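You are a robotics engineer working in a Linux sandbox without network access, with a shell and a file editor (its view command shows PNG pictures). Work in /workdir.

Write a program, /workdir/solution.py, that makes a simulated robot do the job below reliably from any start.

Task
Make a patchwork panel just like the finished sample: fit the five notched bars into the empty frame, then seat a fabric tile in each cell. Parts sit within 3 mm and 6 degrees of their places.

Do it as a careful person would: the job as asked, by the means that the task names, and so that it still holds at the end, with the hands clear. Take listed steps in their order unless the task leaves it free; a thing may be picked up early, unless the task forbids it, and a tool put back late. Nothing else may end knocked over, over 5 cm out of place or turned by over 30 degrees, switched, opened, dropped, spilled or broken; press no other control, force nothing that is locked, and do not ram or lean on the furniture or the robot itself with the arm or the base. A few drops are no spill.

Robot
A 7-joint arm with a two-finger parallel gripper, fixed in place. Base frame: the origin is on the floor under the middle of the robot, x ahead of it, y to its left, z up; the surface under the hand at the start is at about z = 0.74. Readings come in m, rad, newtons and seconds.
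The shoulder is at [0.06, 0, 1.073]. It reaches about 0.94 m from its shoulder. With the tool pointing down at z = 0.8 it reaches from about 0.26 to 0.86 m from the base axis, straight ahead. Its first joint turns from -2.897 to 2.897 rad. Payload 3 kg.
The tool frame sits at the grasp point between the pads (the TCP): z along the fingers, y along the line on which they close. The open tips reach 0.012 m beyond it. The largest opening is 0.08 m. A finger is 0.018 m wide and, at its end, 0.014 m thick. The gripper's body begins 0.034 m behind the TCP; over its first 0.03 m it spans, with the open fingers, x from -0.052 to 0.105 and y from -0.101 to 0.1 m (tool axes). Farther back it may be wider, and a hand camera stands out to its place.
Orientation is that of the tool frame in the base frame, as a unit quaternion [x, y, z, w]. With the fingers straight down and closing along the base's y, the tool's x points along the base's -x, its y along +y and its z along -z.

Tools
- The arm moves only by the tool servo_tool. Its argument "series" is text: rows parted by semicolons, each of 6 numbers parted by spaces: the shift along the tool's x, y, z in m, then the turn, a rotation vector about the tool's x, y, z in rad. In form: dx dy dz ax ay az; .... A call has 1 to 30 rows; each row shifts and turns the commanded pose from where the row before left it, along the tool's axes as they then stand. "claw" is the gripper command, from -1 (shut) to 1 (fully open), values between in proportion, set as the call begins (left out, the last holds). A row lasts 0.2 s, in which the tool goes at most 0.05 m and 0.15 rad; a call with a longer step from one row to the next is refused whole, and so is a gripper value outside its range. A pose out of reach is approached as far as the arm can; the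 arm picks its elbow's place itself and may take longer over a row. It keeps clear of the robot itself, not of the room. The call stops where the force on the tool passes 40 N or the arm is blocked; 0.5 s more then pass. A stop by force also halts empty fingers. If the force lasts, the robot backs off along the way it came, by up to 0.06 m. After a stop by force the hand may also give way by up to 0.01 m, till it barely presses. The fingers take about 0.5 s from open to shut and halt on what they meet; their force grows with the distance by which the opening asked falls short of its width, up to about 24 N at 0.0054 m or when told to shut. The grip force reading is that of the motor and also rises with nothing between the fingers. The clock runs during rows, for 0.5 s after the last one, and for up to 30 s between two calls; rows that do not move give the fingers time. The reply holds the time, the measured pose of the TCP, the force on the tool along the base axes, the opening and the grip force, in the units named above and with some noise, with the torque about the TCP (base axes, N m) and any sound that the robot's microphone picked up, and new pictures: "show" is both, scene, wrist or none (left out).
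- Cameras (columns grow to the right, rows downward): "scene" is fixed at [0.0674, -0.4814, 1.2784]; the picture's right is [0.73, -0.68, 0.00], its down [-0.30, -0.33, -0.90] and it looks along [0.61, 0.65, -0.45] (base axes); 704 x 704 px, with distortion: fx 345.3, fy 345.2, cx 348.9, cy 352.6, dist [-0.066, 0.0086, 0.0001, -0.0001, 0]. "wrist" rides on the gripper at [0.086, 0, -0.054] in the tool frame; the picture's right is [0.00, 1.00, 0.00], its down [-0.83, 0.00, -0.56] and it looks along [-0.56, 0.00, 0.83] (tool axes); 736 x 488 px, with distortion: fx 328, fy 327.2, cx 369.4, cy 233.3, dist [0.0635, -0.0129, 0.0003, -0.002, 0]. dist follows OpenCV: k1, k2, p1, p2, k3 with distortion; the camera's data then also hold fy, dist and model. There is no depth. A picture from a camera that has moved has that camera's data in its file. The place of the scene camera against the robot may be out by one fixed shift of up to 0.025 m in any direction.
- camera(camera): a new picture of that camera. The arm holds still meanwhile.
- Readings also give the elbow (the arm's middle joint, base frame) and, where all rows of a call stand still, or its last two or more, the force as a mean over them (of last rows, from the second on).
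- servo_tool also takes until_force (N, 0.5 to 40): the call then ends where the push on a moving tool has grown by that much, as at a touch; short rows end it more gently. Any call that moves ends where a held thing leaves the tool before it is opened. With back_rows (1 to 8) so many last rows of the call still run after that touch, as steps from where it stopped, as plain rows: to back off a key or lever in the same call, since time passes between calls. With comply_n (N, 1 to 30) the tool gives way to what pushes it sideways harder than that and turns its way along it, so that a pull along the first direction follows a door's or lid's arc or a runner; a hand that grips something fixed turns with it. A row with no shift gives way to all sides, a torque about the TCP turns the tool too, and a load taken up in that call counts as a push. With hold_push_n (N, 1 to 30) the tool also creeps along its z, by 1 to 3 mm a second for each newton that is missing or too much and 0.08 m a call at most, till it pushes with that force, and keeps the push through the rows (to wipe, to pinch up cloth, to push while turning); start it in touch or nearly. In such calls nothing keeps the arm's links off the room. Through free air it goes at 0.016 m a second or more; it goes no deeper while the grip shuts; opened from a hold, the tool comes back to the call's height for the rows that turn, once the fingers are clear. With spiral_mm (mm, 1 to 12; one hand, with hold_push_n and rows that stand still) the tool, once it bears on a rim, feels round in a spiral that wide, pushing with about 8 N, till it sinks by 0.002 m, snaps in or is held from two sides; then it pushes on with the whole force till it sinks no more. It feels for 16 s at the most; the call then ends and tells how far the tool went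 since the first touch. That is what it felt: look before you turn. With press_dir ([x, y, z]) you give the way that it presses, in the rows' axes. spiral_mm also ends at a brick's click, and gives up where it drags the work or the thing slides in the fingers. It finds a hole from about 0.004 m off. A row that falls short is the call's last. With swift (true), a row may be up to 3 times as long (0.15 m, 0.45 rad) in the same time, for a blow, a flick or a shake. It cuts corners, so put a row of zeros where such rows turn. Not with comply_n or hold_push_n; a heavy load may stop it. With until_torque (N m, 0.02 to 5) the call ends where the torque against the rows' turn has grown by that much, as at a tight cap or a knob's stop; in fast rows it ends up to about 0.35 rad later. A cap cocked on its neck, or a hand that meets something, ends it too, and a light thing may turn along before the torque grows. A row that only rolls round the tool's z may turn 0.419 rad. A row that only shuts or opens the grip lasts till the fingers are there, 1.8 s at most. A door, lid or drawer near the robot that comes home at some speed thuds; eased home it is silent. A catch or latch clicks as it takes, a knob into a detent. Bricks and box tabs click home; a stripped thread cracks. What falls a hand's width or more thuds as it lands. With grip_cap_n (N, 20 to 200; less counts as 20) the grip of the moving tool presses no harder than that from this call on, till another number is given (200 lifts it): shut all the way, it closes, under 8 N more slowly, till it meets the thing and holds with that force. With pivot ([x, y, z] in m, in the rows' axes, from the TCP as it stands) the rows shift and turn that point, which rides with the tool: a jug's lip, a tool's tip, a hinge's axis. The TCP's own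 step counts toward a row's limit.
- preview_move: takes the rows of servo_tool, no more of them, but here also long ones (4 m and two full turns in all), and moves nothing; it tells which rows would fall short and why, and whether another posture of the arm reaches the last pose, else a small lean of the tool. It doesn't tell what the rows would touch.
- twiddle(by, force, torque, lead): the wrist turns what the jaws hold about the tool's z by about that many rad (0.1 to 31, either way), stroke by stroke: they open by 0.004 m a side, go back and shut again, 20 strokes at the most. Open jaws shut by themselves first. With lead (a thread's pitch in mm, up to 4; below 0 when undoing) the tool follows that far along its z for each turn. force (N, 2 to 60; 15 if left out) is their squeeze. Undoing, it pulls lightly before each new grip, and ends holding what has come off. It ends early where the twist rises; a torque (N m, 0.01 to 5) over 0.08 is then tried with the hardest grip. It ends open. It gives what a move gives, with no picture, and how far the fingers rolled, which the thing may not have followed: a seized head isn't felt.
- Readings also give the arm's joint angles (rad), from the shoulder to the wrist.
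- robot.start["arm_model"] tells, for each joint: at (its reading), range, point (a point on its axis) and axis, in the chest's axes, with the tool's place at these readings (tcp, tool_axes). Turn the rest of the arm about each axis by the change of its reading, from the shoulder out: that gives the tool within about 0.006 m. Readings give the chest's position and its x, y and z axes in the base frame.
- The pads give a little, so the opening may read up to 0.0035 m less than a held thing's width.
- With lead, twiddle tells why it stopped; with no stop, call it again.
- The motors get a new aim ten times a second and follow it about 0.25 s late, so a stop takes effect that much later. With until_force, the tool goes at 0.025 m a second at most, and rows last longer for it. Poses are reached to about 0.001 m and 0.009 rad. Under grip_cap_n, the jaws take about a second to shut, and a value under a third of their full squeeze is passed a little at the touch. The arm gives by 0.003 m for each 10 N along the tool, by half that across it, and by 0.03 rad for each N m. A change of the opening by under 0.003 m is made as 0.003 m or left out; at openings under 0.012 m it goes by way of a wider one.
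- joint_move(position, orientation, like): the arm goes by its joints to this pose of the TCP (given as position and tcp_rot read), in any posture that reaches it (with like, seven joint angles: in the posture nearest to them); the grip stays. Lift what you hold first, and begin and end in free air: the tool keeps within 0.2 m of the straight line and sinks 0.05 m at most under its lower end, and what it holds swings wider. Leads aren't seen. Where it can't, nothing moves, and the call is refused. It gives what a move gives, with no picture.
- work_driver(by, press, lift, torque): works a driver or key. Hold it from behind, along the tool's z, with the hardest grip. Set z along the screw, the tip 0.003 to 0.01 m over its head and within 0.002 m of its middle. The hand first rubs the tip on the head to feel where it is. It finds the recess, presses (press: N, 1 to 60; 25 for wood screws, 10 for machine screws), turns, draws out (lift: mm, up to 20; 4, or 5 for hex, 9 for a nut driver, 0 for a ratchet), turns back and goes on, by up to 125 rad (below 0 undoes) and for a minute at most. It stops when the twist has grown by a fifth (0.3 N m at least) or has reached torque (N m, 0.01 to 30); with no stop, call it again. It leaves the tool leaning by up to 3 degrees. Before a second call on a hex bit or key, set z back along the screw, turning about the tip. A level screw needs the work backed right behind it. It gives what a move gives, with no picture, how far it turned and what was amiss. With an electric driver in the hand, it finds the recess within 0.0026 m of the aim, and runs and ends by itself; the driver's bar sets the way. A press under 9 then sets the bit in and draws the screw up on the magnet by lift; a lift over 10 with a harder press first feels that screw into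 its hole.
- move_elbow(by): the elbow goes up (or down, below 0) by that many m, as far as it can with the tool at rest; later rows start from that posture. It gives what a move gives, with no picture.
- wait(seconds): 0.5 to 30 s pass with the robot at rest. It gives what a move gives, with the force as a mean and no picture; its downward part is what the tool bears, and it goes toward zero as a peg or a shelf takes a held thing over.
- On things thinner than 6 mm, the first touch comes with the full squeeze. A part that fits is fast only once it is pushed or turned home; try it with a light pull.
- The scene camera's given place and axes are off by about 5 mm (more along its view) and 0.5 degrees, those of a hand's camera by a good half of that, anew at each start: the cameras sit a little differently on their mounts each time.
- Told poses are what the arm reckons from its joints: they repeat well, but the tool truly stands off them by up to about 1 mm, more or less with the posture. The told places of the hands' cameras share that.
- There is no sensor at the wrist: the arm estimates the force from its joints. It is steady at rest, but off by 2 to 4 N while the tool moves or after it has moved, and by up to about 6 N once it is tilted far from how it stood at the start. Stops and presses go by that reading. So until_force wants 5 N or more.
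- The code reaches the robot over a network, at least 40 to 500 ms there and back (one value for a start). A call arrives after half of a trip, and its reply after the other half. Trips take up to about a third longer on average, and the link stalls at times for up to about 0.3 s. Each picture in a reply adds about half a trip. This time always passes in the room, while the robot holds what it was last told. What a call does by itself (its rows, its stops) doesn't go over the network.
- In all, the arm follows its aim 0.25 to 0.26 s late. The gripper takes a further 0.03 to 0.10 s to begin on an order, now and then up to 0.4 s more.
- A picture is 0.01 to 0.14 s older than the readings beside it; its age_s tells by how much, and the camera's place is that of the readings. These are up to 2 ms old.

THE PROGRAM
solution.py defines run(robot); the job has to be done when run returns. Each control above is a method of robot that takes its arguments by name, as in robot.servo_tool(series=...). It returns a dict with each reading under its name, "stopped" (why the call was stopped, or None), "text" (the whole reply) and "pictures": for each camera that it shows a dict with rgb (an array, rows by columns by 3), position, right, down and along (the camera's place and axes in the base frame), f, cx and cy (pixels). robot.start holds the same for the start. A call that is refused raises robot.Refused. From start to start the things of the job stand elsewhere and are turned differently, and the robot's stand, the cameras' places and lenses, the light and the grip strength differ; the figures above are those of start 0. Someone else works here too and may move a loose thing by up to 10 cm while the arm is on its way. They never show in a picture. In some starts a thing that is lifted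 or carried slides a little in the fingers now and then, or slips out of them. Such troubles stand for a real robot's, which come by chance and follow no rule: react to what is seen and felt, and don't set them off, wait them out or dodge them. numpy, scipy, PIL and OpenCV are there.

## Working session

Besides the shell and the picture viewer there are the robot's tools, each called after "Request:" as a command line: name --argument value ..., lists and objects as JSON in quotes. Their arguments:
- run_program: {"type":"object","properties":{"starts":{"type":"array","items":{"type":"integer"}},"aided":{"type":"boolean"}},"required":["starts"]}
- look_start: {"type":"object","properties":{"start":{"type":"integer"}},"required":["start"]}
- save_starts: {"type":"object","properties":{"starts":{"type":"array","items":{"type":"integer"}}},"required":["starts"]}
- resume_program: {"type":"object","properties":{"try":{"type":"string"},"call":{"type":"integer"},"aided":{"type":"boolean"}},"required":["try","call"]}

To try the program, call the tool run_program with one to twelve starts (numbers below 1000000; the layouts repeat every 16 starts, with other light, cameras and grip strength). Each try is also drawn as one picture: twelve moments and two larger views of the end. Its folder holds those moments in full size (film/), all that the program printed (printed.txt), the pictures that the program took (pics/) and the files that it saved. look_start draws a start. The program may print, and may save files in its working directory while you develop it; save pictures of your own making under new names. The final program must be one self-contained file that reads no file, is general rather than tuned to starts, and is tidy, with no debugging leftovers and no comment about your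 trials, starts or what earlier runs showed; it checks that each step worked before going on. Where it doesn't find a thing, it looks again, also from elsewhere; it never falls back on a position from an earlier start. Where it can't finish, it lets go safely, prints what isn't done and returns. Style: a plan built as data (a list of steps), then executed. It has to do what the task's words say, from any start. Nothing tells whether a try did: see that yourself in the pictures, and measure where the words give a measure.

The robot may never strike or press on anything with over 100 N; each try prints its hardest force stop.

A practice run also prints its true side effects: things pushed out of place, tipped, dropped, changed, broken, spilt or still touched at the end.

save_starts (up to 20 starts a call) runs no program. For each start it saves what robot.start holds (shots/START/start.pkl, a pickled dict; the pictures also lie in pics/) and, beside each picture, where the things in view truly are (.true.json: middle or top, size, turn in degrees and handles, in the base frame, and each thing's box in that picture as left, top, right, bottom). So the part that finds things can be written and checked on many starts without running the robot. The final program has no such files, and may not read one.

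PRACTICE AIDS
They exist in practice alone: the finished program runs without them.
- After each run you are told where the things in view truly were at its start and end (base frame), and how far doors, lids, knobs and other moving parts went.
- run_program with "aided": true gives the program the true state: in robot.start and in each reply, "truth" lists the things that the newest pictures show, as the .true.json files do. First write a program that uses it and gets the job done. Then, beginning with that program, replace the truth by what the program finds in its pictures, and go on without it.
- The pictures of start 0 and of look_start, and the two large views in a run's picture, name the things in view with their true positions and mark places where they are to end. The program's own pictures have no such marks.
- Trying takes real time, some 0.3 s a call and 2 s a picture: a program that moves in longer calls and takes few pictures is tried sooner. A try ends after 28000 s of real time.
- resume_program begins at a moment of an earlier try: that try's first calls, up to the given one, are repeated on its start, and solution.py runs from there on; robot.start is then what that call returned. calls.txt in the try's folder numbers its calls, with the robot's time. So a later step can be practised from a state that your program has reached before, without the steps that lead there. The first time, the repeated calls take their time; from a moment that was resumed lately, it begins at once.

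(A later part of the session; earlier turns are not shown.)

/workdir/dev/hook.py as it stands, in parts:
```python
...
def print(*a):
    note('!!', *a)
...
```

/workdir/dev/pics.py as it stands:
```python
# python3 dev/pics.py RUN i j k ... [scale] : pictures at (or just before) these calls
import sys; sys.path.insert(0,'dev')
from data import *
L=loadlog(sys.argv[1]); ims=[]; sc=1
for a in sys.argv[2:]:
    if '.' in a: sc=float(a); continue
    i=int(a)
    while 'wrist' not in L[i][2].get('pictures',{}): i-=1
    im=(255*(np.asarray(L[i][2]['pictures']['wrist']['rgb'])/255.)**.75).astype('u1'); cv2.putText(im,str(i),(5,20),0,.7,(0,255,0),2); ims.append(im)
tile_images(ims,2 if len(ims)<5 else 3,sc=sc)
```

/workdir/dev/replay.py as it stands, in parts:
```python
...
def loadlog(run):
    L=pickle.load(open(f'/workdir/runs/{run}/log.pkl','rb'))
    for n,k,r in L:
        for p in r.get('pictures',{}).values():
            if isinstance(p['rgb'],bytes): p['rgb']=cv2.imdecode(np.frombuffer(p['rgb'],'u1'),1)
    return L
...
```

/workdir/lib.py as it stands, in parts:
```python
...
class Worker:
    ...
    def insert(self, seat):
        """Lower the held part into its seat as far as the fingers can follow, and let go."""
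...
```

View /tmp/a.png

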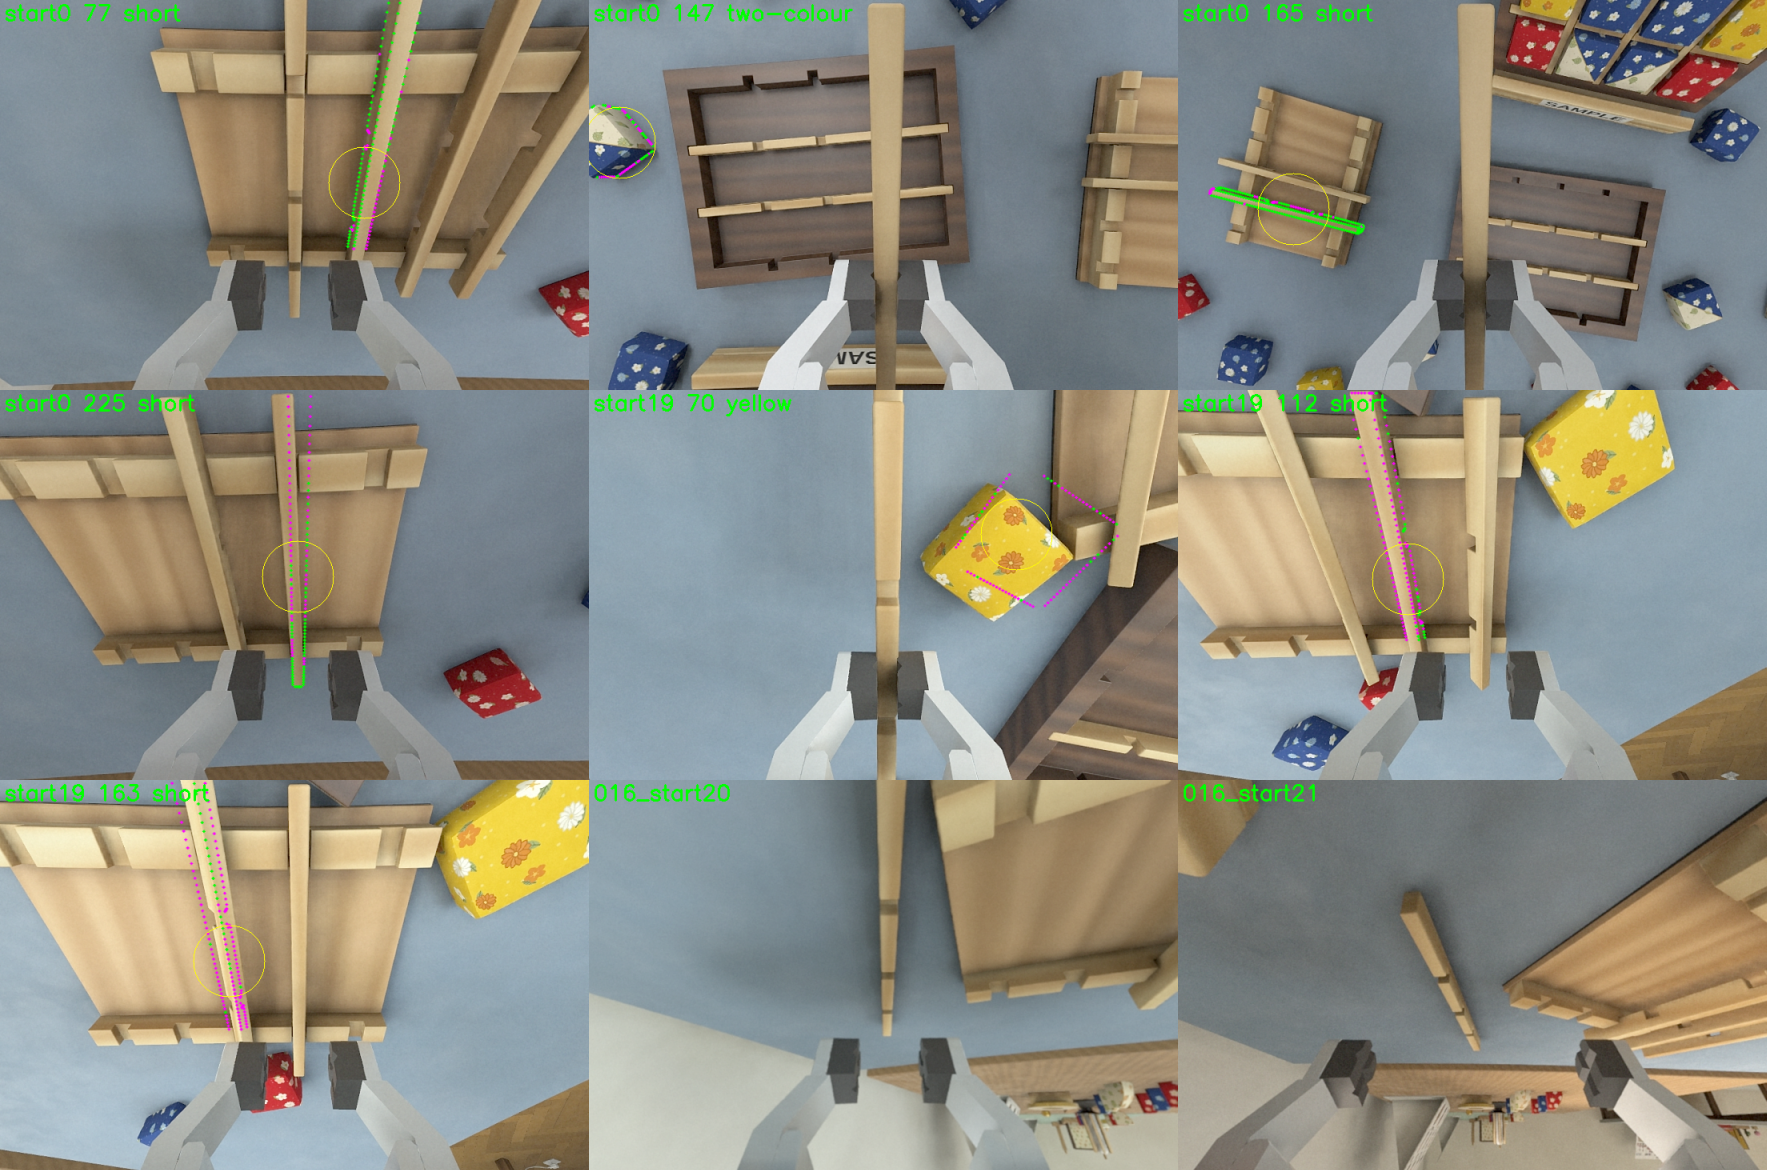

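```bash
cd /workdir && awk '$1>=105 && $1<=150' runs/016_start29/trace.txt | cut -c1-140 | head -14; python3 - <<'E'
import sys; sys.path.insert(0,'dev')
from data import *
L=loadlog('016_start29')
for i in (119,120,121,122): print(i,L[i][2]['position'],L[i][2]['clock'],len(L[i][1].get('series','').split(';')))
E
python3 dev/pics.py 016_start29 120 124 147 156
```

```text
 109   STOP stopped in row 11: touch [-0.9, -0.5, 1.3] 0.0
 110  press -> 0.4
 110 fit short
 110  pick short(0.620 0.312 0.755 -85) grip([ 5. -0. 15.] o24 s0 l0)
 120   measure_held -> 0.93 w7.2 [-0.1 -0.2 -1.6 | 0 62 1]
 120  insert
 121   STOP stopped in row 6: the held thing left the tool [0.0, 0.3, 0.0] 0.0
 121 !! short bar 2: the arm was stopped: stopped in row 6: the held thing left the tool; the commanded pose is now the measured one
 121 recover
 121  take_stock
 123   survey
 140   update gone two-colour(0.612 -0.278 0.740 93) new
 140 fit short
 140  pick short(0.660 0.315 0.755 -85) grip([ 5. -0. 15.] o24 s0 l0)
119 [0.6208, 0.3062, 0.82] 196.2 2
120 [0.6211, 0.3063, 0.8201] 197.0 1
121 [0.636, 0.2285, 0.821] 198.7 19
122 [0.6377, 0.2823, 0.9127] 201.2 10
```

```bash
cd /workdir && ls . src dev runs | head -120 && wc -l src/*.py && cat src/a_core.py src/b_shapes.py
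```

```text
.:
bak
crop.py
dev
lib.py
pics
runs
shots
solution.py
src
start0
summ.py

dev:
base0.py
base1.py
build.sh
col.py
confirms.py
data.py
dims.py
dims2.py
far.py
geo.py
heldpics.py
hook.py
layouts.pkl
layouts.py
meas2.py
meas_frame.py
mont.py
pics.py
probe.py
replay.py
sub.py
sum.sh
t1.py
t2.py
t3.py
t4.py
t5.py
t6.py
t7.py
x_play.py
zoom.py

runs:
002_start0
003_start0
004_start0
005_start1
006_start16
006_start18
006_start19
006_start20
006_start21
006_start22
006_start23
006_start24
006_start25
006_start26
006_start27
006_start28
007_start17
007_start29
007_start30
007_start31
008_start19
008_start22
008_start25
009_start19
009_start22
009_start25
010_start0
011_start0
012_start0
012_start18
012_start29
013_start0
013_start29
014_start0
015_start0
015_start18
015_start29
016_start0
016_start17
016_start19
016_start20
016_start21
016_start29
017_start0

src:
a_core.py
b_shapes.py
c_view.py
d_fit.py
e_scene.py
f_arm.py
g_grips.py
h_work.py
i_plan.py
  153 src/a_core.py
  179 src/b_shapes.py
   99 src/c_view.py
  134 src/d_fit.py
  223 src/e_scene.py
  141 src/f_arm.py
   78 src/g_grips.py
  313 src/h_work.py
   39 src/i_plan.py
 1359 total
"""Build a patchwork panel like the sample: five lattice bars, then twelve tiles.

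The hand camera surveys the table, reads the sample and calibrates itself on
the frame.  The plan is a list of steps; each step finds its part afresh, picks
it up, measures it in the fingers, lines it up with its place and checks the
result.  Lengths are in metres, angles in radians, poses are 4 x 4 matrices.
"""
import itertools
from collections import Counter, namedtuple

import cv2
import numpy as np
from scipy.optimize import least_squares
from scipy.spatial.transform import Rotation

# ---------------------------------------------------------------- dimensions

TABLE_Z = 0.74
PITCH = 0.0572
COLUMNS, ROWS = 4, 3
FRAME_LENGTH, FRAME_WIDTH, FRAME_HEIGHT = 0.2568, 0.1996, 0.024
FRAME_FLOOR = 0.010
OPENING_LENGTH, OPENING_WIDTH = 0.2208, 0.1636
SLOT_WIDTH, SLOT_DEPTH = 0.0088, 0.008
BAR_WIDTH, BAR_HEIGHT = 0.008, 0.014
BAR_LENGTH = {"long": 0.236, "short": 0.1788}
BAR_COUNT = {"long": ROWS - 1, "short": COLUMNS - 1}
TILE_SIDE, TILE_HEIGHT, TILE_CORNER, TILE_FOOT = 0.04775, 0.0245, 0.0017, 0.0014
TILE_SHOULDER, TILE_BROW, TILE_BROW_SIDE = 0.0203, 0.0226, 0.0453
RACK_LENGTH, RACK_WIDTH, RACK_PLATE, RACK_PITCH, RACK_SEAT = 0.2, 0.15, 0.006, 0.04, 0.015
RAIL_INNER, RAIL_OUTER, RAIL_TOP = 0.052, 0.068, 0.0205
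SAMPLE_SLOPE = np.radians(60)

QUARTER = np.pi / 2
UP = np.array([0.0, 0.0, 1.0])


class Trouble(Exception):
    """A step did not work out; the message says what was seen or felt."""


# ------------------------------------------------------------------ geometry

def pose(position=(0, 0, 0), rotation=None):
    result = np.eye(4)
    result[:3, 3] = position
    if rotation is not None:
        result[:3, :3] = rotation
    return result


def flat_pose(x, y, z, yaw=0.0):
    c, s = np.cos(yaw), np.sin(yaw)
    return np.array([[c, -s, 0, x], [s, c, 0, y], [0, 0, 1, z], [0, 0, 0, 1]], float)


def twist_pose(twist):
    """The pose for a shift (first three numbers) and a rotation vector."""
    return pose(twist[:3], Rotation.from_rotvec(twist[3:]).as_matrix())


def pose_twist(matrix):
    return np.r_[matrix[:3, 3], Rotation.from_matrix(matrix[:3, :3]).as_rotvec()]


def inverse(matrix):
    return pose(-matrix[:3, :3].T @ matrix[:3, 3], matrix[:3, :3].T)


def apply(matrix, points):
    return np.asarray(points, float) @ matrix[:3, :3].T + matrix[:3, 3]


def yaw_of(matrix):
    return np.arctan2(matrix[1, 0], matrix[0, 0])


def levelled(matrix, z):
    return flat_pose(*matrix[:2, 3], z, yaw_of(matrix))


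def tilt_of(matrix):
    return np.arccos(np.clip(matrix[2, 2], -1, 1))


def wrap(angle, period=2 * np.pi):
    return (angle + period / 2) % period - period / 2


def unit(vectors):
    return vectors / np.maximum(np.linalg.norm(vectors, axis=-1, keepdims=True), 1e-12)


def grid(*axes):
    return np.stack(np.meshgrid(*axes, indexing="ij"), -1).reshape(-1, len(axes))


class Boxes(namedtuple("Boxes", "centre axes half")):
    """Oriented boxes: centres (n, 3), axes as columns (n, 3, 3), half sizes (n, 3)."""

    @staticmethod
    def spanning(spans):
        """Boxes from rows of (x0, x1, y0, y1, z0, z1)."""
        spans = np.array(spans, float).reshape(-1, 3, 2)
        return Boxes(spans.mean(2), np.tile(np.eye(3), (len(spans), 1, 1)),
                     abs(spans[..., 1] - spans[..., 0]) / 2)

    @staticmethod
    def joined(groups):
        return Boxes(*(np.concatenate(field) for field in zip(Boxes.spanning([]), *groups)))

    def moved(self, matrix):
        return Boxes(apply(matrix, self.centre), matrix[:3, :3] @ self.axes, self.half)

    def grown(self, margin):
        return Boxes(self.centre, self.axes, self.half + margin)

    def chosen(self, which):
        return Boxes(self.centre[which], self.axes[which], self.half[which])

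    def lattice(self, count=2):
        """For each box, count ** 3 points that fill it; by default its corners."""
        steps = grid(*[np.linspace(-1, 1, count)] * 3)
        return self.centre[:, None] + np.einsum("nij,nkj->nki", self.axes, steps * self.half[:, None])

    def hide(self, eye, points):
        """Which points have a box between them and the eye."""
        hidden = np.zeros(len(points), bool)
        for centre, axes, half in zip(*self):
            start, ray = (eye - centre) @ axes, (points - eye) @ axes + 1e-12
            first, second = (-half - start) / ray, (half - start) / ray
            enter, leave = np.minimum(first, second).max(1), np.maximum(first, second).min(1)
            hidden |= (enter < leave) & (enter < 1) & (leave > 0)
        return hidden

    def gaps(self, other):
        """Separation of every pair of boxes (below 0: overlap), by separating axes."""
        offset = other.centre[None] - self.centre[:, None]
        result = (np.linalg.norm(offset, axis=2) - np.linalg.norm(self.half, axis=1)[:, None]
                  - np.linalg.norm(other.half, axis=1)[None])
        i, j = np.nonzero(result < 0.03)
        a, b = self.axes[i].transpose(0, 2, 1), other.axes[j].transpose(0, 2, 1)
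        crossed = unit(np.cross(a[:, :, None], b[:, None]).reshape(-1, 9, 3))
        lines = np.concatenate([a, b, crossed], 1)
        apart = (abs(lines @ offset[i, j, :, None]) - abs(lines @ self.axes[i]) @ self.half[i, :, None]
                 - abs(lines @ other.axes[j]) @ other.half[j, :, None])[..., 0]
        result[i, j] = np.where(lines.any(2), apart, -1).max(1)
        return result


NOTHING = Boxes.spanning([])


# -------------------------------------------------------------------- shapes

class Shape:
    """Boxes (for collisions and occlusion) and sampled edges (for fitting).

    An edge is (start, end, normal of one face, normal of the other face).
    The samples of short edges weigh more, as they alone fix a bar's ends.
    """

    def __init__(self, boxes, edges=(), spacing=0.004, rounding=0.0, outline_only=False):
        self.boxes, self.rounding, self.outline_only = boxes, rounding, outline_only
        rows, weights = [], []
        for start, end, first, second in (np.array(edge, float) for edge in edges):
            length = np.linalg.norm(end - start)
            count = max(5, round(length / spacing))
            inset = min(0.002 / length, 0.22)
            for share in np.linspace(inset, 1 - inset, count):
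                rows.append([start + share * (end - start), unit(end - start), unit(first), unit(second)])
                weights.append(5 / count)
        self.weight = np.array(weights) ** 0.7
        self.point, self.tangent, self.first, self.second = np.reshape(rows, (-1, 4, 3)).transpose(1, 0, 2)


def mirrored(edges, *axes):
    """The edges together with their mirror images in the given axes."""
    edges = np.array(edges, float)
    for axis in axes:
        edges = np.concatenate([edges, edges * np.where(np.arange(3) == axis, -1, 1)])
    return list(edges)


def lattice_lines(cells):
    """Where the bars run between so many cells."""
    return (np.arange(1, cells) - cells / 2) * PITCH


def stretches(length, gaps):
    """What is left of a line of this length between slots at the given places."""
    cuts = [-length / 2] + [gap + side * SLOT_WIDTH / 2 for gap in gaps for side in (-1, 1)] + [length / 2]
    return list(zip(cuts[::2], cuts[1::2]))


def frame_shape():
    """Origin on the table under the middle, x along the length."""
    def long_walls(length, width, inner_length, inner_width, cells):
        z, outer, inner = FRAME_HEIGHT, width / 2, inner_width / 2
        back, half = inner + SLOT_DEPTH, SLOT_WIDTH / 2
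        edges = [((-length / 2, outer, z), (length / 2, outer, z), UP, (0, 1, 0))]
        for a, b in stretches(inner_length, lattice_lines(cells)):
            edges.append(((a, inner, z), (b, inner, z), UP, (0, -1, 0)))
        for x in lattice_lines(cells):
            edges.append(((x - half, back, z), (x + half, back, z), UP, (0, -1, 0)))
            edges += [((x + s * half, inner, z), (x + s * half, back, z), UP, (-s, 0, 0)) for s in (-1, 1)]
        spans = [(-length / 2, length / 2, s * back, s * outer, 0, z) for s in (-1, 1)]
        spans += [(a, b, s * inner, s * back, 0, z)
                  for a, b in stretches(length, lattice_lines(cells)) for s in (-1, 1)]
        return np.array(mirrored(edges, 1)), np.array(spans)

    edges, spans = long_walls(FRAME_LENGTH, FRAME_WIDTH, OPENING_LENGTH, OPENING_WIDTH, COLUMNS)
    end_edges, end_spans = long_walls(FRAME_WIDTH, FRAME_LENGTH, OPENING_WIDTH, OPENING_LENGTH, ROWS)
    floor = (-FRAME_LENGTH / 2, FRAME_LENGTH / 2, -FRAME_WIDTH / 2, FRAME_WIDTH / 2, 0, FRAME_FLOOR)
    return Shape(Boxes.spanning([floor, *spans, *end_spans[:, [2, 3, 0, 1, 4, 5]]]),
                 [*edges, *end_edges[..., [1, 0, 2]]], spacing=0.004, rounding=0.0003)


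def bar_shape(kind):
    """Origin under the middle, x along it; long bars are notched above, short ones below."""
    length, y, z = BAR_LENGTH[kind], BAR_WIDTH / 2, BAR_HEIGHT
    whole = [(-length / 2, length / 2)]
    cut = stretches(length, lattice_lines(COLUMNS if kind == "long" else ROWS))
    upper, lower = (cut, whole) if kind == "long" else (whole, cut)
    edges = []
    for pieces, level, outer, facing in ((upper, z / 2, z, UP), (lower, z / 2, 0, -UP)):
        for a, b in pieces:
            edges += mirrored([((a, y, outer), (b, y, outer), facing, (0, 1, 0))], 1)
            for x, side in ((a, -1), (b, 1)):
                edges.append(((x, -y, outer), (x, y, outer), facing, (side, 0, 0)))
                edges += mirrored([((x, y, level), (x, y, outer), (side, 0, 0), (0, 1, 0))], 1)
    spans = [(a, b, -y, y, z / 2, z) for a, b in upper] + [(a, b, -y, y, 0, z / 2) for a, b in lower]
    return Shape(Boxes.spanning(spans), edges, spacing=0.003, rounding=0.0006)


def tile_shape():
    """Origin under the middle; the blue half of a two-colour tile lies toward (1, 1)."""
    side, top, low, high = TILE_SIDE / 2, TILE_BROW_SIDE / 2, TILE_SHOULDER, TILE_BROW
    bevel, flat = np.array([high - low, 0, side - top]), side - TILE_CORNER
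    edges = np.array([((side, -flat, TILE_FOOT), (side, flat, TILE_FOOT), (1, 0, 0), -UP),
                      ((side, -flat, low), (side, flat, low), (1, 0, 0), bevel),
                      ((top, -flat, high), (top, flat, high), bevel, UP),
                      *mirrored([((side, flat, 0), (side, flat, low), (1, 0, 0), (1, 1, 0))], 1)], float)
    turned = [edge @ flat_pose(0, 0, 0, k * QUARTER)[:3, :3].T for k in range(4) for edge in edges]
    return Shape(Boxes.spanning([(-side, side, -side, side, 0, low), (-0.018, 0.018, -0.018, 0.018, low, TILE_HEIGHT)]),
                 turned, spacing=0.002, outline_only=True)


def rack_shape():
    """Origin on the table under the middle; the bars lie along x, across two toothed rails."""
    x, y, z = RACK_WIDTH / 2, RACK_LENGTH / 2, RACK_PLATE
    teeth = stretches(RACK_LENGTH, RACK_PITCH * np.arange(-2, 3))
    edges = [((x, -y, z), (x, y, z), UP, (1, 0, 0))]
    edges += mirrored([((0, y, z), (RAIL_INNER, y, z), UP, (0, 1, 0))], 1)
    edges += [((rail, a, RAIL_TOP), (rail, b, RAIL_TOP), UP, (side, 0, 0))
              for a, b in teeth for rail, side in ((RAIL_INNER, -1), (RAIL_OUTER, 1))]
    edges += mirrored([((RAIL_INNER, y, RAIL_TOP), (RAIL_OUTER, y, RAIL_TOP), UP, (0, 1, 0))], 1)
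    spans = [(s * RAIL_INNER, s * RAIL_OUTER, a, b, 0, top)
             for a, b, top in [(-y, y, RACK_SEAT), *((a, b, RAIL_TOP) for a, b in teeth)] for s in (-1, 1)]
    return Shape(Boxes.spanning([(-x, x, -y, y, 0, z), *spans]), mirrored(edges, 0), rounding=0.0005)


# The sample panel on its easel, whose origin is on the table under the middle
# of its front edge, with x toward the back.  The panel's y runs up the slope.
PANEL_ON_EASEL = (pose((0.094, 0, 0.096), Rotation.from_euler("y", -SAMPLE_SLOPE).as_matrix())
                  @ flat_pose(0, 0, 0, -QUARTER))


def easel_shape():
    x, y = FRAME_LENGTH / 2, FRAME_WIDTH / 2
    stand = Boxes.spanning([(0, 0.184, -0.12, 0.12, 0, 0.008), (0, 0.02, -0.12, 0.12, 0, 0.037),
                            (0.07, 0.184, -0.1, 0.1, 0, 0.05), (0.12, 0.16, -0.1, 0.1, 0, 0.14)])
    panel = Boxes.spanning([(-x, x, -y, y, 0, FRAME_HEIGHT), (-0.11, 0.11, -0.082, 0.082, 0, 0.035)])
    rim = mirrored([((0, y, FRAME_HEIGHT), (x, y, FRAME_HEIGHT), UP, (0, 1, 0)),
                    ((x, -y, FRAME_HEIGHT), (x, y, FRAME_HEIGHT), UP, (1, 0, 0))], 0)
    turn = PANEL_ON_EASEL[:3, :3].T
    edges = [(*apply(PANEL_ON_EASEL, edge[:2]), *(edge[2:] @ turn)) for edge in rim]
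    edges.append(((0, -0.12, 0), (0, 0.12, 0), (-1, 0, 0), -UP))
    return Shape(Boxes.joined([stand, panel.moved(PANEL_ON_EASEL)]), edges)


def finger_boxes(opening):
    """The fingers in the tool frame: tips first, then their shanks."""
    gap = opening / 2
    parts = [(0.009, 0, 0.014, -0.006, 0.012), (0.0105, 0.005, 0.02, -0.016, -0.006),
             (0.0105, 0.009, 0.0265, -0.036, -0.016)]
    return Boxes.spanning([(-x, x, s * (gap + inner), s * (gap + outer), low, high)
                           for x, inner, outer, low, high in parts for s in (-1, 1)])


HAND = Boxes.spanning([
    (-0.019, 0.019, -0.095, 0.095, -0.044, -0.034),  # underside of the palm
    (-0.025, 0.025, -0.103, 0.101, -0.07, -0.044),   # palm
    (-0.032, 0.032, -0.105, 0.101, -0.13, -0.07),    # back of the hand
    (-0.053, -0.02, -0.025, 0.025, -0.095, -0.04),   # block opposite the camera
    (0.07, 0.111, -0.018, 0.018, -0.082, -0.041),    # camera
    (0.02, 0.08, -0.008, 0.008, -0.105, -0.062),     # camera boom
    (-0.055, 0.055, -0.075, 0.095, -0.28, -0.13)])   # wrist

TILE_KINDS = ("red", "yellow", "blue", "two-colour")
SHAPES = {"frame": frame_shape(), "rack": rack_shape(), "easel": easel_shape(),
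          **{kind: bar_shape(kind) for kind in BAR_LENGTH}, **dict.fromkeys(TILE_KINDS, tile_shape())}


class Body:
    """A thing on the table.  While it is held, its pose is in the tool frame."""

    def __init__(self, kind, matrix):
        self.kind, self.pose, self.held = kind, matrix, False
        self.seat = None       # its pose in the frame, once it is fitted
        self.last_view = None  # the view in which it was last measured

    @property
    def shape(self):
        return SHAPES[self.kind]

    @property
    def is_bar(self):
        return self.kind in BAR_LENGTH

    @property
    def xy(self):
        return self.pose[:2, 3]

    def pose_in(self, view):
        return view.tool @ self.pose if self.held else self.pose


def boxes_of(bodies):
    return Boxes.joined([body.shape.boxes.moved(body.pose) for body in bodies if not body.held])
```

```bash
cd /workdir && cat src/c_view.py src/d_fit.py
```

```text
# ------------------------------------------------------------------ pictures

OTHER, TABLE, DARK, WOOD, CREAM, RED, YELLOW, BLUE, HIDDEN = range(9)


def tool_pose(reply):
    return pose(reply["position"], Rotation.from_quat(reply["tcp_rot"]).as_matrix())


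def told_camera_pose(picture):
    axes = np.array([picture["right"], picture["down"], picture["along"]]).T
    return pose(picture["position"], Rotation.from_matrix(axes).as_matrix())


class Eye:
    """What is known about the hand camera: its mount and the table's tint in it."""

    def __init__(self, reply):
        self.told_mount = inverse(tool_pose(reply)) @ told_camera_pose(reply["pictures"]["wrist"])
        self.mount = self.told_mount.copy()
        self.tint = np.zeros(2)

    def learn_tint(self, views):
        """The commonest colour within reach of the arm is the table's."""
        spots = grid(np.arange(0.3, 0.9, 0.01), np.arange(-0.4, 0.4, 0.01), [TABLE_Z])
        tints = np.concatenate([view.sample(view.chroma(), spots[view.shows(spots)]) for view in views])
        counts, a, b = np.histogram2d(*tints.T, bins=100, range=[(-1, 1), (-1, 1)])
        i, j = np.unravel_index(cv2.GaussianBlur(counts, (0, 0), 1).argmax(), counts.shape)
        self.tint = np.median(tints[np.hypot(*(tints - (a[i] + 0.01, b[j] + 0.01)).T) < 0.08], axis=0)


class View:
    """A picture of the hand camera with the pose that it was taken from."""

    def __init__(self, reply, eye):
        self.picture, self.eye = reply["pictures"]["wrist"], eye
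        self.tool = told_camera_pose(self.picture) @ inverse(eye.told_mount)
        self.fingers = Boxes.joined([finger_boxes(reply["gripper_width"]), HAND.chosen([0])]).grown(0.0015)
        self.image = cv2.GaussianBlur(np.asarray(self.picture["rgb"], np.float32), (0, 0), 0.7)
        self._materials = None

    @property
    def camera(self):
        return self.tool @ self.eye.mount

    def project(self, points):
        local = apply(inverse(self.camera), points)
        depth = np.maximum(local[..., 2], 1e-4)
        x, y = local[..., 0] / depth, local[..., 1] / depth
        k1, k2, p1, p2, k3 = self.picture.get("dist", np.zeros(5))
        r2 = np.minimum(x * x + y * y, 2.5)
        radial = 1 + r2 * (k1 + r2 * (k2 + r2 * k3))
        xy = np.clip(x * y, -2, 2)
        u = x * radial + 2 * p1 * xy + p2 * (r2 + 2 * np.minimum(x * x, 2.5))
        v = y * radial + 2 * p2 * xy + p1 * (r2 + 2 * np.minimum(y * y, 2.5))
        return np.stack([self.picture["f"] * u + self.picture["cx"],
                         self.picture.get("fy", self.picture["f"]) * v + self.picture["cy"]], -1)

    def shows(self, points, screens=NOTHING, border=3):
        """Which points are in the picture and hidden neither by the fingers nor by the screens."""
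        pixels = self.project(points)
        seen = ((pixels > border) & (pixels < np.array(self.image.shape[1::-1]) - 1 - border)).all(1)
        blocks = Boxes.joined([self.fingers.moved(self.tool), screens])
        seen[seen] = ~blocks.hide(self.camera[:3, 3], points[seen])
        return seen

    def sample(self, image, points):
        pixels = np.rint(self.project(points)).astype(int)
        return image[np.clip(pixels[..., 1], 0, image.shape[0] - 1), np.clip(pixels[..., 0], 0, image.shape[1] - 1)]

    def chroma(self):
        """log(red / green) and log(blue / green): these hardly change with the shade."""
        logs = np.log(cv2.GaussianBlur(self.image, (0, 0), 0.8) + 8)
        return logs[..., ::2] - logs[..., 1:2]

    def materials(self, screens):
        """For each pixel its material; HIDDEN at the border, the fingers and the screens."""
        if self._materials is None:
            a, b = np.moveaxis(self.chroma() - self.eye.tint, 2, 0)
            warmth, pink = a - b, a + b
            rules = {RED: (a > 0.75) & (b > -0.55), YELLOW: b < -0.95, BLUE: warmth < -0.3,
                     TABLE: (abs(warmth) < 0.16) & (abs(pink) < 0.14),
                     DARK: (warmth > 0.2) & (pink > -0.02), WOOD: warmth > 0.56, CREAM: warmth > 0.3}
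            self._materials = np.select(list(rules.values()), list(rules), OTHER).astype(np.uint8)
        result, camera = self._materials.copy(), self.camera
        result[[0, -1]] = result[:, [0, -1]] = HIDDEN
        for points in Boxes.joined([self.fingers.moved(self.tool), screens]).lattice(9):
            local = apply(inverse(camera), points)
            points = points[np.hypot(local[:, 0], local[:, 1]) < 3 * local[:, 2]]
            if len(points):
                cv2.fillConvexPoly(result, cv2.convexHull(np.int32(np.rint(self.project(points)))), HIDDEN)
        return result

    def faces(self, points):
        """Which points of the table lie near enough and steeply enough below the camera."""
        offset = self.camera[:3, 3] - points
        return np.hypot(offset[..., 0], offset[..., 1]) < 1.25 * offset[..., 2]


# ------------------------------------------------------------ fitting shapes

# How far a pose may be off: shifts along, then turns about the body's x, y, z.
ON_TABLE = np.array([0.01, 0.01, 1e-5, 1e-5, 1e-5, 0.2])
NEAR_TABLE = np.array([0.01, 0.01, 0.001, 0.004, 0.004, 0.2])
ANYWHERE = np.array([0.01, 0.01, 0.005, 0.03, 0.03, 0.2])
PROFILE_STEP = 0.5


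class Trace:
    """A body's edges in one view, with the contrast found across each of them."""

    def __init__(self, body, view, screens, reach):
        shape, matrix = body.shape, body.pose_in(view)
        ray = unit(apply(inverse(matrix), view.camera[:3, 3]) - shape.point)
        first, second = (ray * shape.first).sum(1), (ray * shape.second).sum(1)
        outline = (first > 0) != (second > 0)
        crease = (np.minimum(first, second) > 0.2) & (not shape.outline_only)
        middle, grazing = unit(shape.first + shape.second), unit(np.cross(shape.tangent, ray))
        grazing *= np.sign((grazing * middle).sum(1))[:, None]
        local = shape.point + shape.rounding * (np.where(outline[:, None], grazing, middle) - shape.first - shape.second)
        blocks = Boxes.joined([screens.grown(-0.0004), shape.boxes.moved(matrix).grown(-0.0004 - shape.rounding / 2)])
        used = (outline | crease) & (abs((ray * shape.tangent).sum(1)) < 0.96)
        front, back = np.where(first[:, None] > 0, (shape.first, shape.second), (shape.second, shape.first))
        on_face = shape.point + 0.0015 * unit(front * (front * back).sum(1, keepdims=True) - back)
        for points in (local, on_face):
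            used[used] = view.shows(apply(matrix, points[used]), blocks)
        self.weight, local = shape.weight[used], local[used]

        self.pixels = view.project(apply(matrix, local))
        slopes = np.stack([view.project(apply(matrix, local + 1e-5 * axis)) - self.pixels for axis in np.eye(3)], 2) / 1e-5
        along = unit(np.einsum("nij,nj->ni", slopes, shape.tangent[used]))
        self.across = along[:, ::-1] * (-1, 1)
        shift = np.einsum("ni,nij->nj", self.across, slopes)
        self.jacobian = np.c_[shift, np.cross(local, shift)]

        count = int(np.ceil(reach(self.jacobian) / PROFILE_STEP)) + 2
        self.offsets = PROFILE_STEP * np.arange(-count, count + 1)
        self.contrast = np.zeros((len(local), len(self.offsets)))
        if len(local):
            line = (self.pixels[:, None] + self.offsets[:, None] * self.across[:, None]).astype(np.float32)
            profile = sum(cv2.remap(view.image, line + np.float32(side * along[:, None]), None, cv2.INTER_LINEAR,
                                    borderMode=cv2.BORDER_REPLICATE) for side in (-1.5, 0, 1.5)) / 3
            brightness = np.linalg.norm(profile.mean(1), axis=1)[:, None] + 40
            self.contrast = np.linalg.norm(np.gradient(profile, PROFILE_STEP, axis=1), axis=2) / brightness

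    def nearest_edges(self):
        """For each sample: the offset of the likeliest edge in pixels, and whether there is one."""
        before, here, after = self.contrast[:, :-2], self.contrast[:, 1:-1], self.contrast[:, 2:]
        offsets = self.offsets[1:-1]
        score = np.where((here > before) & (here >= after), here, 0) * np.exp(-(offsets / offsets[-1]) ** 2)
        rows, best = np.arange(len(score)), score.argmax(1)
        a, b, c = before[rows, best], here[rows, best], after[rows, best]
        found = (score[rows, best] > 0) & (b > 0.018)
        return offsets[best] + PROFILE_STEP * np.where(found, (a - c) / np.minimum(a - 2 * b + c, -1e-9) / 2, 0), found


def search_pose(body, view, screens, spans):
    """Move the body to the pose within the spans (a twist) whose edges meet the most contrast.

    The range is cut in three along each axis, again and again, keeping the
    pieces that could still hold the best pose.  Returns the evidence for it.
    """
    trace = Trace(body, view, screens, lambda jacobian: min(80, np.max(abs(jacobian) @ spans, initial=1)))
    if len(trace.pixels) < 12:
        return 0.0
    some = slice(None, None, 1 + len(trace.pixels) // 300)
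    jacobian = trace.jacobian[some] / PROFILE_STEP
    evidence = (trace.contrast / (trace.contrast + 0.12) - 0.17)[some] * trace.weight[some, None]
    twists, rows, middle = np.zeros((1, 6)), np.arange(len(jacobian)), len(trace.offsets) // 2
    while True:
        cut = abs(jacobian).max(0) * spans > 1
        spans = np.where(cut, spans / 3, 0)
        twists = (twists[:, None] + 2 * spans * grid(*((0, -1, 1) if axis else [0] for axis in cut))).reshape(-1, 6)
        radii, bound = np.int32(abs(jacobian) @ spans), evidence.copy()
        for radius in np.unique(radii):
            bound[radii == radius] = cv2.dilate(evidence[radii == radius], np.ones((1, 2 * radius + 1), np.uint8))
        votes = bound[rows, np.clip(np.rint(twists @ jacobian.T).astype(int) + middle, 0, 2 * middle)].sum(1)
        twists = twists[np.argsort(-votes, kind="stable")[:200]]
        if not cut.any():
            body.pose = body.pose @ twist_pose(twists[0])
            return votes.max() * some.step


def refine_pose(body, view, screens, leeway):
    """Fit the body's edges to the picture; returns the share of them that were found in place."""
    start = body.pose
    for pixels in (4, 3, 2, 2):
        trace = Trace(body, view, screens, lambda _: pixels)
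        offsets, found = trace.nearest_edges()
        if found.sum() < 12:
            body.pose = start
            return 0.0
        jacobian, offsets = trace.jacobian[found], offsets[found]
        drift, twist, stiffness = pose_twist(inverse(start) @ body.pose), np.zeros(6), np.diag(4 / leeway ** 2)
        for scale in np.geomspace(pixels / 2, pixels / 5, 6):
            weighted = jacobian.T / (1 + ((offsets - jacobian @ twist) / scale) ** 2)
            twist = np.linalg.solve(weighted @ jacobian + stiffness, weighted @ offsets - stiffness @ drift)
        body.pose = body.pose @ twist_pose(twist)
    return np.sum(abs(offsets - jacobian @ twist) < 1) / len(found)


def fit_pose(body, view, screens, leeway=ON_TABLE, shift=0.006, turn=0.05):
    """Search over the table's plane, then refine; returns the share of edges found in place."""
    search_pose(body, view, screens, np.array([shift, shift, 0, 0, 0, turn]))
    return refine_pose(body, view, screens, leeway)


def calibrate_mount(eye, frame, views, screens):
    """Find the camera's mount and the frame's pose on which views from several sides agree."""
    def unpack(x):
        return eye.told_mount @ twist_pose(x[:6]), flat_pose(x[6], x[7], TABLE_Z, x[8])

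    def errors(x):
        mount, place = unpack(x)
        misfits = [pose_twist(inverse(place) @ tool @ mount @ seen) / np.repeat([0.0004, 0.002], 3)
                   for tool, seen in sightings]
        return np.concatenate([*misfits, x[:6] / np.repeat([0.004, 0.006], 3)])

    for shift, turn in ((0.02, 0.04), (0.01, 0.03), (0.003, 0.01)):
        sightings = []
        for view in views:
            seen = Body(frame.kind, frame.pose)
            for share in (1, 0.3):
                search_pose(seen, view, screens, share * np.array([shift, shift, 0.7 * shift, 0, 0, turn]))
            if refine_pose(seen, view, screens, ANYWHERE) > 0.75:
                sightings.append((view.tool, inverse(view.camera) @ seen.pose))
        if sightings:
            guess = np.r_[np.zeros(6), frame.xy, yaw_of(frame.pose)]
            eye.mount, frame.pose = unpack(least_squares(errors, guess, x_scale=0.001, loss="soft_l1").x)
    if len(sightings) < max(4, 0.7 * len(views)):
        raise Trouble("the views of the frame do not agree")
```

```bash
cd /workdir && cat src/e_scene.py
```

```text
# ------------------------------------------------------------ finding things

def likeness(*materials, partly=()):
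    """For each material, how much it speaks for a probe's being in the right place."""
    scores = np.zeros(HIDDEN + 1)
    scores[list(partly)], scores[list(materials)], scores[HIDDEN] = 0.6, 1.0, 0.55
    return scores


def outline_points(length, width, z, count):
    share = np.linspace(-0.5, 0.5, count)
    return np.r_[grid(share * length, (-width / 2, width / 2), z), grid((-length / 2, length / 2), share[1:-1] * width, z)]


class Template:
    """Groups of probe points on and around a thing, each with the materials that it should show."""

    def __init__(self, groups, yaws, step, seeds, accept, leeway=ON_TABLE):
        self.yaws, self.step, self.seeds, self.accept, self.leeway = yaws, step, seeds, accept, leeway
        self.points = np.concatenate([points for points, _ in groups])
        self.likeness = np.concatenate([np.tile(scores, (len(points), 1)) for points, scores in groups])
        self.weights = np.concatenate([np.full(len(points), 1 / len(points)) for points, _ in groups])

    def scores(self, view, materials, places, stride=1):
        """How well the thing would fit the picture at each place (x, y, yaw), from 0 to 1."""
        x, y, z = self.points[::stride].T
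        c, s = np.cos(places[:, 2:]), np.sin(places[:, 2:])
        points = np.stack(np.broadcast_arrays(places[:, :1] + c * x - s * y, places[:, 1:2] + s * x + c * y, TABLE_Z + z), -1)
        matches = self.likeness[::stride][np.arange(len(x)), view.sample(materials, points)]
        return matches @ self.weights[::stride] / self.weights[::stride].sum()

    def best_place(self, view, screens):
        """The best score in this view, with its pose."""
        materials = view.materials(screens)
        spots = grid(np.arange(0.15, 1.05, self.step), np.arange(-0.8, 0.8, self.step), [TABLE_Z + self.points[0, 2]])
        spots = spots[view.faces(spots) | (self.seeds is None)]
        spots = spots[np.isin(view.sample(materials, spots), self.seeds or range(HIDDEN))]
        if not len(spots):
            return 0.0, np.eye(4)
        places = np.c_[np.repeat(spots[:, :2], len(self.yaws), 0), np.tile(self.yaws, len(spots))]
        for stride, keep in ((13, 3000), (1, 1)):
            scores = np.concatenate([self.scores(view, materials, part, stride)
                                     for part in np.array_split(places, 1 + len(places) // 20000)])
            places = places[np.argsort(-scores)[:keep]]
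        places = places + grid(*[np.linspace(-1, 1, 9)] * 3) * (self.step, self.step, self.yaws[1] - self.yaws[0])
        scores = self.scores(view, materials, places)
        x, y, yaw = places[scores > scores.max() - 0.004].mean(0)
        return scores.max(), flat_pose(x, y, TABLE_Z, yaw)


def cell_pose(column, row):
    """A tile's place, seen from the frame."""
    return flat_pose((column - (COLUMNS - 1) / 2) * PITCH, (row - (ROWS - 1) / 2) * PITCH, FRAME_FLOOR)


def make_templates():
    bare, dark, wood = likeness(TABLE), likeness(DARK, partly=[WOOD]), likeness(WOOD, partly=[DARK, CREAM])
    fabric, solid = likeness(RED, YELLOW, BLUE, CREAM, partly=[WOOD, DARK, OTHER]), likeness(*range(DARK, HIDDEN))
    half_turn, across = np.radians(np.arange(-90, 90, 6)), np.linspace(-0.5, 0.5, 5)
    rim = outline_points(FRAME_LENGTH - 0.014, FRAME_WIDTH - 0.014, [FRAME_HEIGHT], 14)
    cells = np.concatenate([apply(cell_pose(*cell), grid((-0.012, 0.012), (-0.012, 0.012), [TILE_BROW]))
                            for cell in grid(range(COLUMNS), range(ROWS))])
    templates = {
        "easel": Template([(apply(PANEL_ON_EASEL, cells), fabric), (apply(PANEL_ON_EASEL, rim[rim[:, 1] > -0.08]), dark),
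                           (grid([0.008], np.linspace(-0.11, 0.11, 12), [0.035]), wood),
                           (apply(PANEL_ON_EASEL, grid(lattice_lines(COLUMNS), across * 0.1, [FRAME_HEIGHT])), wood)],
                          np.radians(np.arange(-60, 61, 6)), 0.012, None, 0.8, ANYWHERE / 2),
        "frame": Template([(cells, solid), (rim, dark),
                           (outline_points(FRAME_LENGTH + 0.04, FRAME_WIDTH + 0.04, [0.012], 12), bare)],
                          half_turn, 0.01, list(range(DARK, HIDDEN)), 0.83, NEAR_TABLE),
        "rack": Template([(grid(across * 0.1, across * 0.15, [RACK_PLATE]), wood),
                          (outline_points(RACK_WIDTH - 0.008, RACK_LENGTH - 0.008, [RACK_PLATE], 12), wood),
                          (outline_points(RACK_WIDTH + 0.03, RACK_LENGTH + 0.03, [0.01], 12), bare)],
                         half_turn, 0.008, [WOOD, DARK], 0.8),
        "red": Template([(outline_points(0.043, 0.043, (0.002, 0.02), 4), fabric),
                         (grid(across * 0.03, across * 0.03, [TILE_BROW]), fabric),
                         (outline_points(0.078, 0.078, [0.012], 6), bare)],
                        np.radians(np.arange(-45, 45, 10)), 0.005, [RED, YELLOW, BLUE, CREAM], 0.8)}
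    for kind, length in BAR_LENGTH.items():
        along = np.linspace(-0.48, 0.48, 20) * length
        ends = grid((-1, 1), (-1, 0, 1), [1]) * (length / 2, 0.002, 0.006)
        templates[kind] = Template([(grid(along, [0], (0.004, 0.007)), wood), (ends * (0.95, 1, 1), wood),
                                    (grid(along, (-0.018, 0.018), [0.007]), bare), (ends * (1.15, 1, 1), bare)],
                                   np.radians(np.arange(-90, 90, 2.5)), 0.004, [WOOD], 0.8, NEAR_TABLE)
    return {**dict.fromkeys(TILE_KINDS, templates["red"]), **templates}


TEMPLATES = make_templates()


def read_tile(matrix, views, screens=NOTHING):
    """The kind of the tile at this pose and the pose turned to suit it, or (None, pose)."""
    spots = grid(*[np.linspace(-0.019, 0.019, 10)] * 2, [TILE_BROW + 0.001])
    seen = np.array([view.sample(view.materials(screens), apply(matrix, spots)) for view in views])
    visible = (seen != HIDDEN).sum(0)
    if (visible > 0).mean() < 0.7:
        return None, matrix
    share = {material: (seen == material).sum(0)[visible > 0] / visible[visible > 0] for material in (RED, YELLOW, BLUE, CREAM)}
    scores = [(share[material].mean(), kind, 0) for material, kind in zip((RED, YELLOW, BLUE), TILE_KINDS)]
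    for turns in range(4):
        blue_side = spots[visible > 0] @ flat_pose(0, 0, 0, turns * QUARTER)[:3, :3] @ (1, 1, 0) > 0
        scores.append((np.where(blue_side, share[BLUE], share[CREAM]).mean(), "two-colour", turns))
    score, kind, turns = max(scores)
    return (kind if score > 0.5 else None), matrix @ flat_pose(0, 0, 0, turns * QUARTER)


def bounds_of(bodies):
    """Few boxes that cover the bodies, to screen them off in a picture."""
    groups = []
    for body in bodies:
        boxes = body.shape.boxes
        if body.kind != "easel":
            corners = boxes.lattice().reshape(-1, 3)
            boxes = Boxes.spanning(np.c_[corners.min(0), corners.max(0)])
        groups.append(boxes.moved(body.pose).grown(0.002))
    return Boxes.joined(groups)


class Scene:
    """What stands on the table, kept up to date from each look at it."""

    def __init__(self):
        self.bodies = []

    def all_of(self, *kinds):
        return [body for body in self.bodies if body.kind in kinds]

    def besides(self, *bodies):
        return [body for body in self.bodies if body not in bodies]

    def update(self, views):
        """Measure the known things again, forget those that have left, and add new ones."""
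        for body in list(self.bodies):
            if body.seat is None and not body.held and not self.confirm(body, views):
                self.bodies.remove(body)
        for kind in ("easel", "frame", "rack"):
            if not self.all_of(kind):
                self.discover(kind, views)
        for frame in self.all_of("frame"):
            self.set_frame(frame.pose)
        for rack in self.all_of("rack"):
            for slot in range(-2, 3):
                self.read_slot(rack, slot, views)
        for kind in (*BAR_LENGTH, TILE_KINDS[0]):
            while self.discover(kind, views):
                pass

    def set_frame(self, matrix):
        """Move the frame, with the parts in it, to this pose; it looks the same from both ends."""
        placed = [body for body in self.bodies if body.seat is not None]
        if placed and abs(wrap(yaw_of(matrix @ placed[0].seat) - yaw_of(placed[0].pose))) > QUARTER:
            matrix = matrix @ flat_pose(0, 0, 0, np.pi)
        self.all_of("frame")[0].pose = matrix
        for body in placed:
            body.pose = matrix @ body.seat

    def facing(self, body, views):
        """The views that show much of the body from a useful side, the best one first."""
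        points, rated = apply(body.pose, body.shape.point), []
        screens = boxes_of([easel for easel in self.all_of("easel") if easel is not body])
        for view in views:
            share = view.shows(points, screens).mean()
            if share > 0.5 and (body.kind == "easel" or view.faces(body.pose[:3, 3])):
                rated.append((np.linalg.norm(view.camera[:3, 3] - body.pose[:3, 3]) / share ** 2, view))
        return [view for _, view in sorted(rated, key=lambda item: item[0])]

    def confirm(self, body, views):
        """Measure the body again; False if the pictures show that it is not where it was."""
        views = self.facing(body, views)[:1]
        if not views or body.kind == "easel":
            return True
        trial = Body(body.kind, body.pose)
        share = fit_pose(trial, views[0], boxes_of(self.besides(body)), TEMPLATES[body.kind].leeway, shift=0.005)
        if share < 0.5 or (body.kind in TILE_KINDS and read_tile(trial.pose, views)[0] != body.kind):
            return False
        body.pose, body.last_view = levelled(trial.pose, body.pose[2, 3]), views[0]
        return True

    def discover(self, kind, views):
        """Add the thing of this kind that best explains what is left in the pictures."""
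        known = [body for body in self.bodies if not body.held and (kind != "frame" or body.seat is None)]
        template, screens = TEMPLATES[kind], bounds_of(known)
        accept = 0.92 if len(self.all_of(kind)) >= BAR_COUNT.get(kind, np.inf) else template.accept
        for _ in range(3):
            score, matrix = max((template.best_place(view, screens) for view in views), key=lambda found: found[0])
            if score < accept:
                break
            body, others = Body(kind, matrix), boxes_of(known)
            near, share = self.facing(body, views), 0.0
            if near:
                share = fit_pose(body, near[0], others, template.leeway, max(template.step, 0.008), template.yaws[1] - template.yaws[0])
            if share > 0.5 and kind in TILE_KINDS:
                body.kind, body.pose = read_tile(body.pose, near[:2])
            if share > 0.5 and body.kind:
                body.pose, body.last_view = levelled(body.pose, TABLE_Z), near[0]
                self.bodies.append(body)
                return True
            screens = Boxes.joined([screens, bounds_of([Body(kind, matrix)])])
        return False

    def read_slot(self, rack, slot, views):
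        """Tell from how far wood runs along a slot of the rack whether a new bar lies in it."""
        seat, views = rack.pose @ flat_pose(0, slot * RACK_PITCH, RACK_SEAT), self.facing(rack, views)
        if any(body.is_bar and not body.held and np.linalg.norm(body.xy - seat[:2, 3]) < RACK_PITCH / 2 for body in self.bodies):
            return
        outward, ends = np.arange(0.07, 0.15, 0.001), {}
        for view, side in itertools.product(views, (-1, 1)):
            seen = view.sample(view.materials(NOTHING), apply(seat, grid(side * outward, [0], [BAR_HEIGHT / 2])))
            beyond = np.argmax(~np.isin(seen, (WOOD, DARK, CREAM)))
            if seen[beyond] in (TABLE, OTHER):
                ends[side] = min(ends.get(side, 1), outward[beyond])
        length = 2 * np.mean(list(ends.values())) if ends else 0
        if length > BAR_LENGTH["short"] - 0.004:
            bar = Body("long" if length > BAR_LENGTH["long"] - 0.01 else "short", seat)
            views, others = self.facing(bar, views)[:1], boxes_of(self.bodies)
            if views:
                search_pose(bar, views[0], others, np.array([0.015, 0.002, 0, 0, 0, 0]))
                share = refine_pose(bar, views[0], others, ON_TABLE)
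                if share > 0.5:
                    bar.last_view = views[0]
                    self.bodies.append(bar)
```

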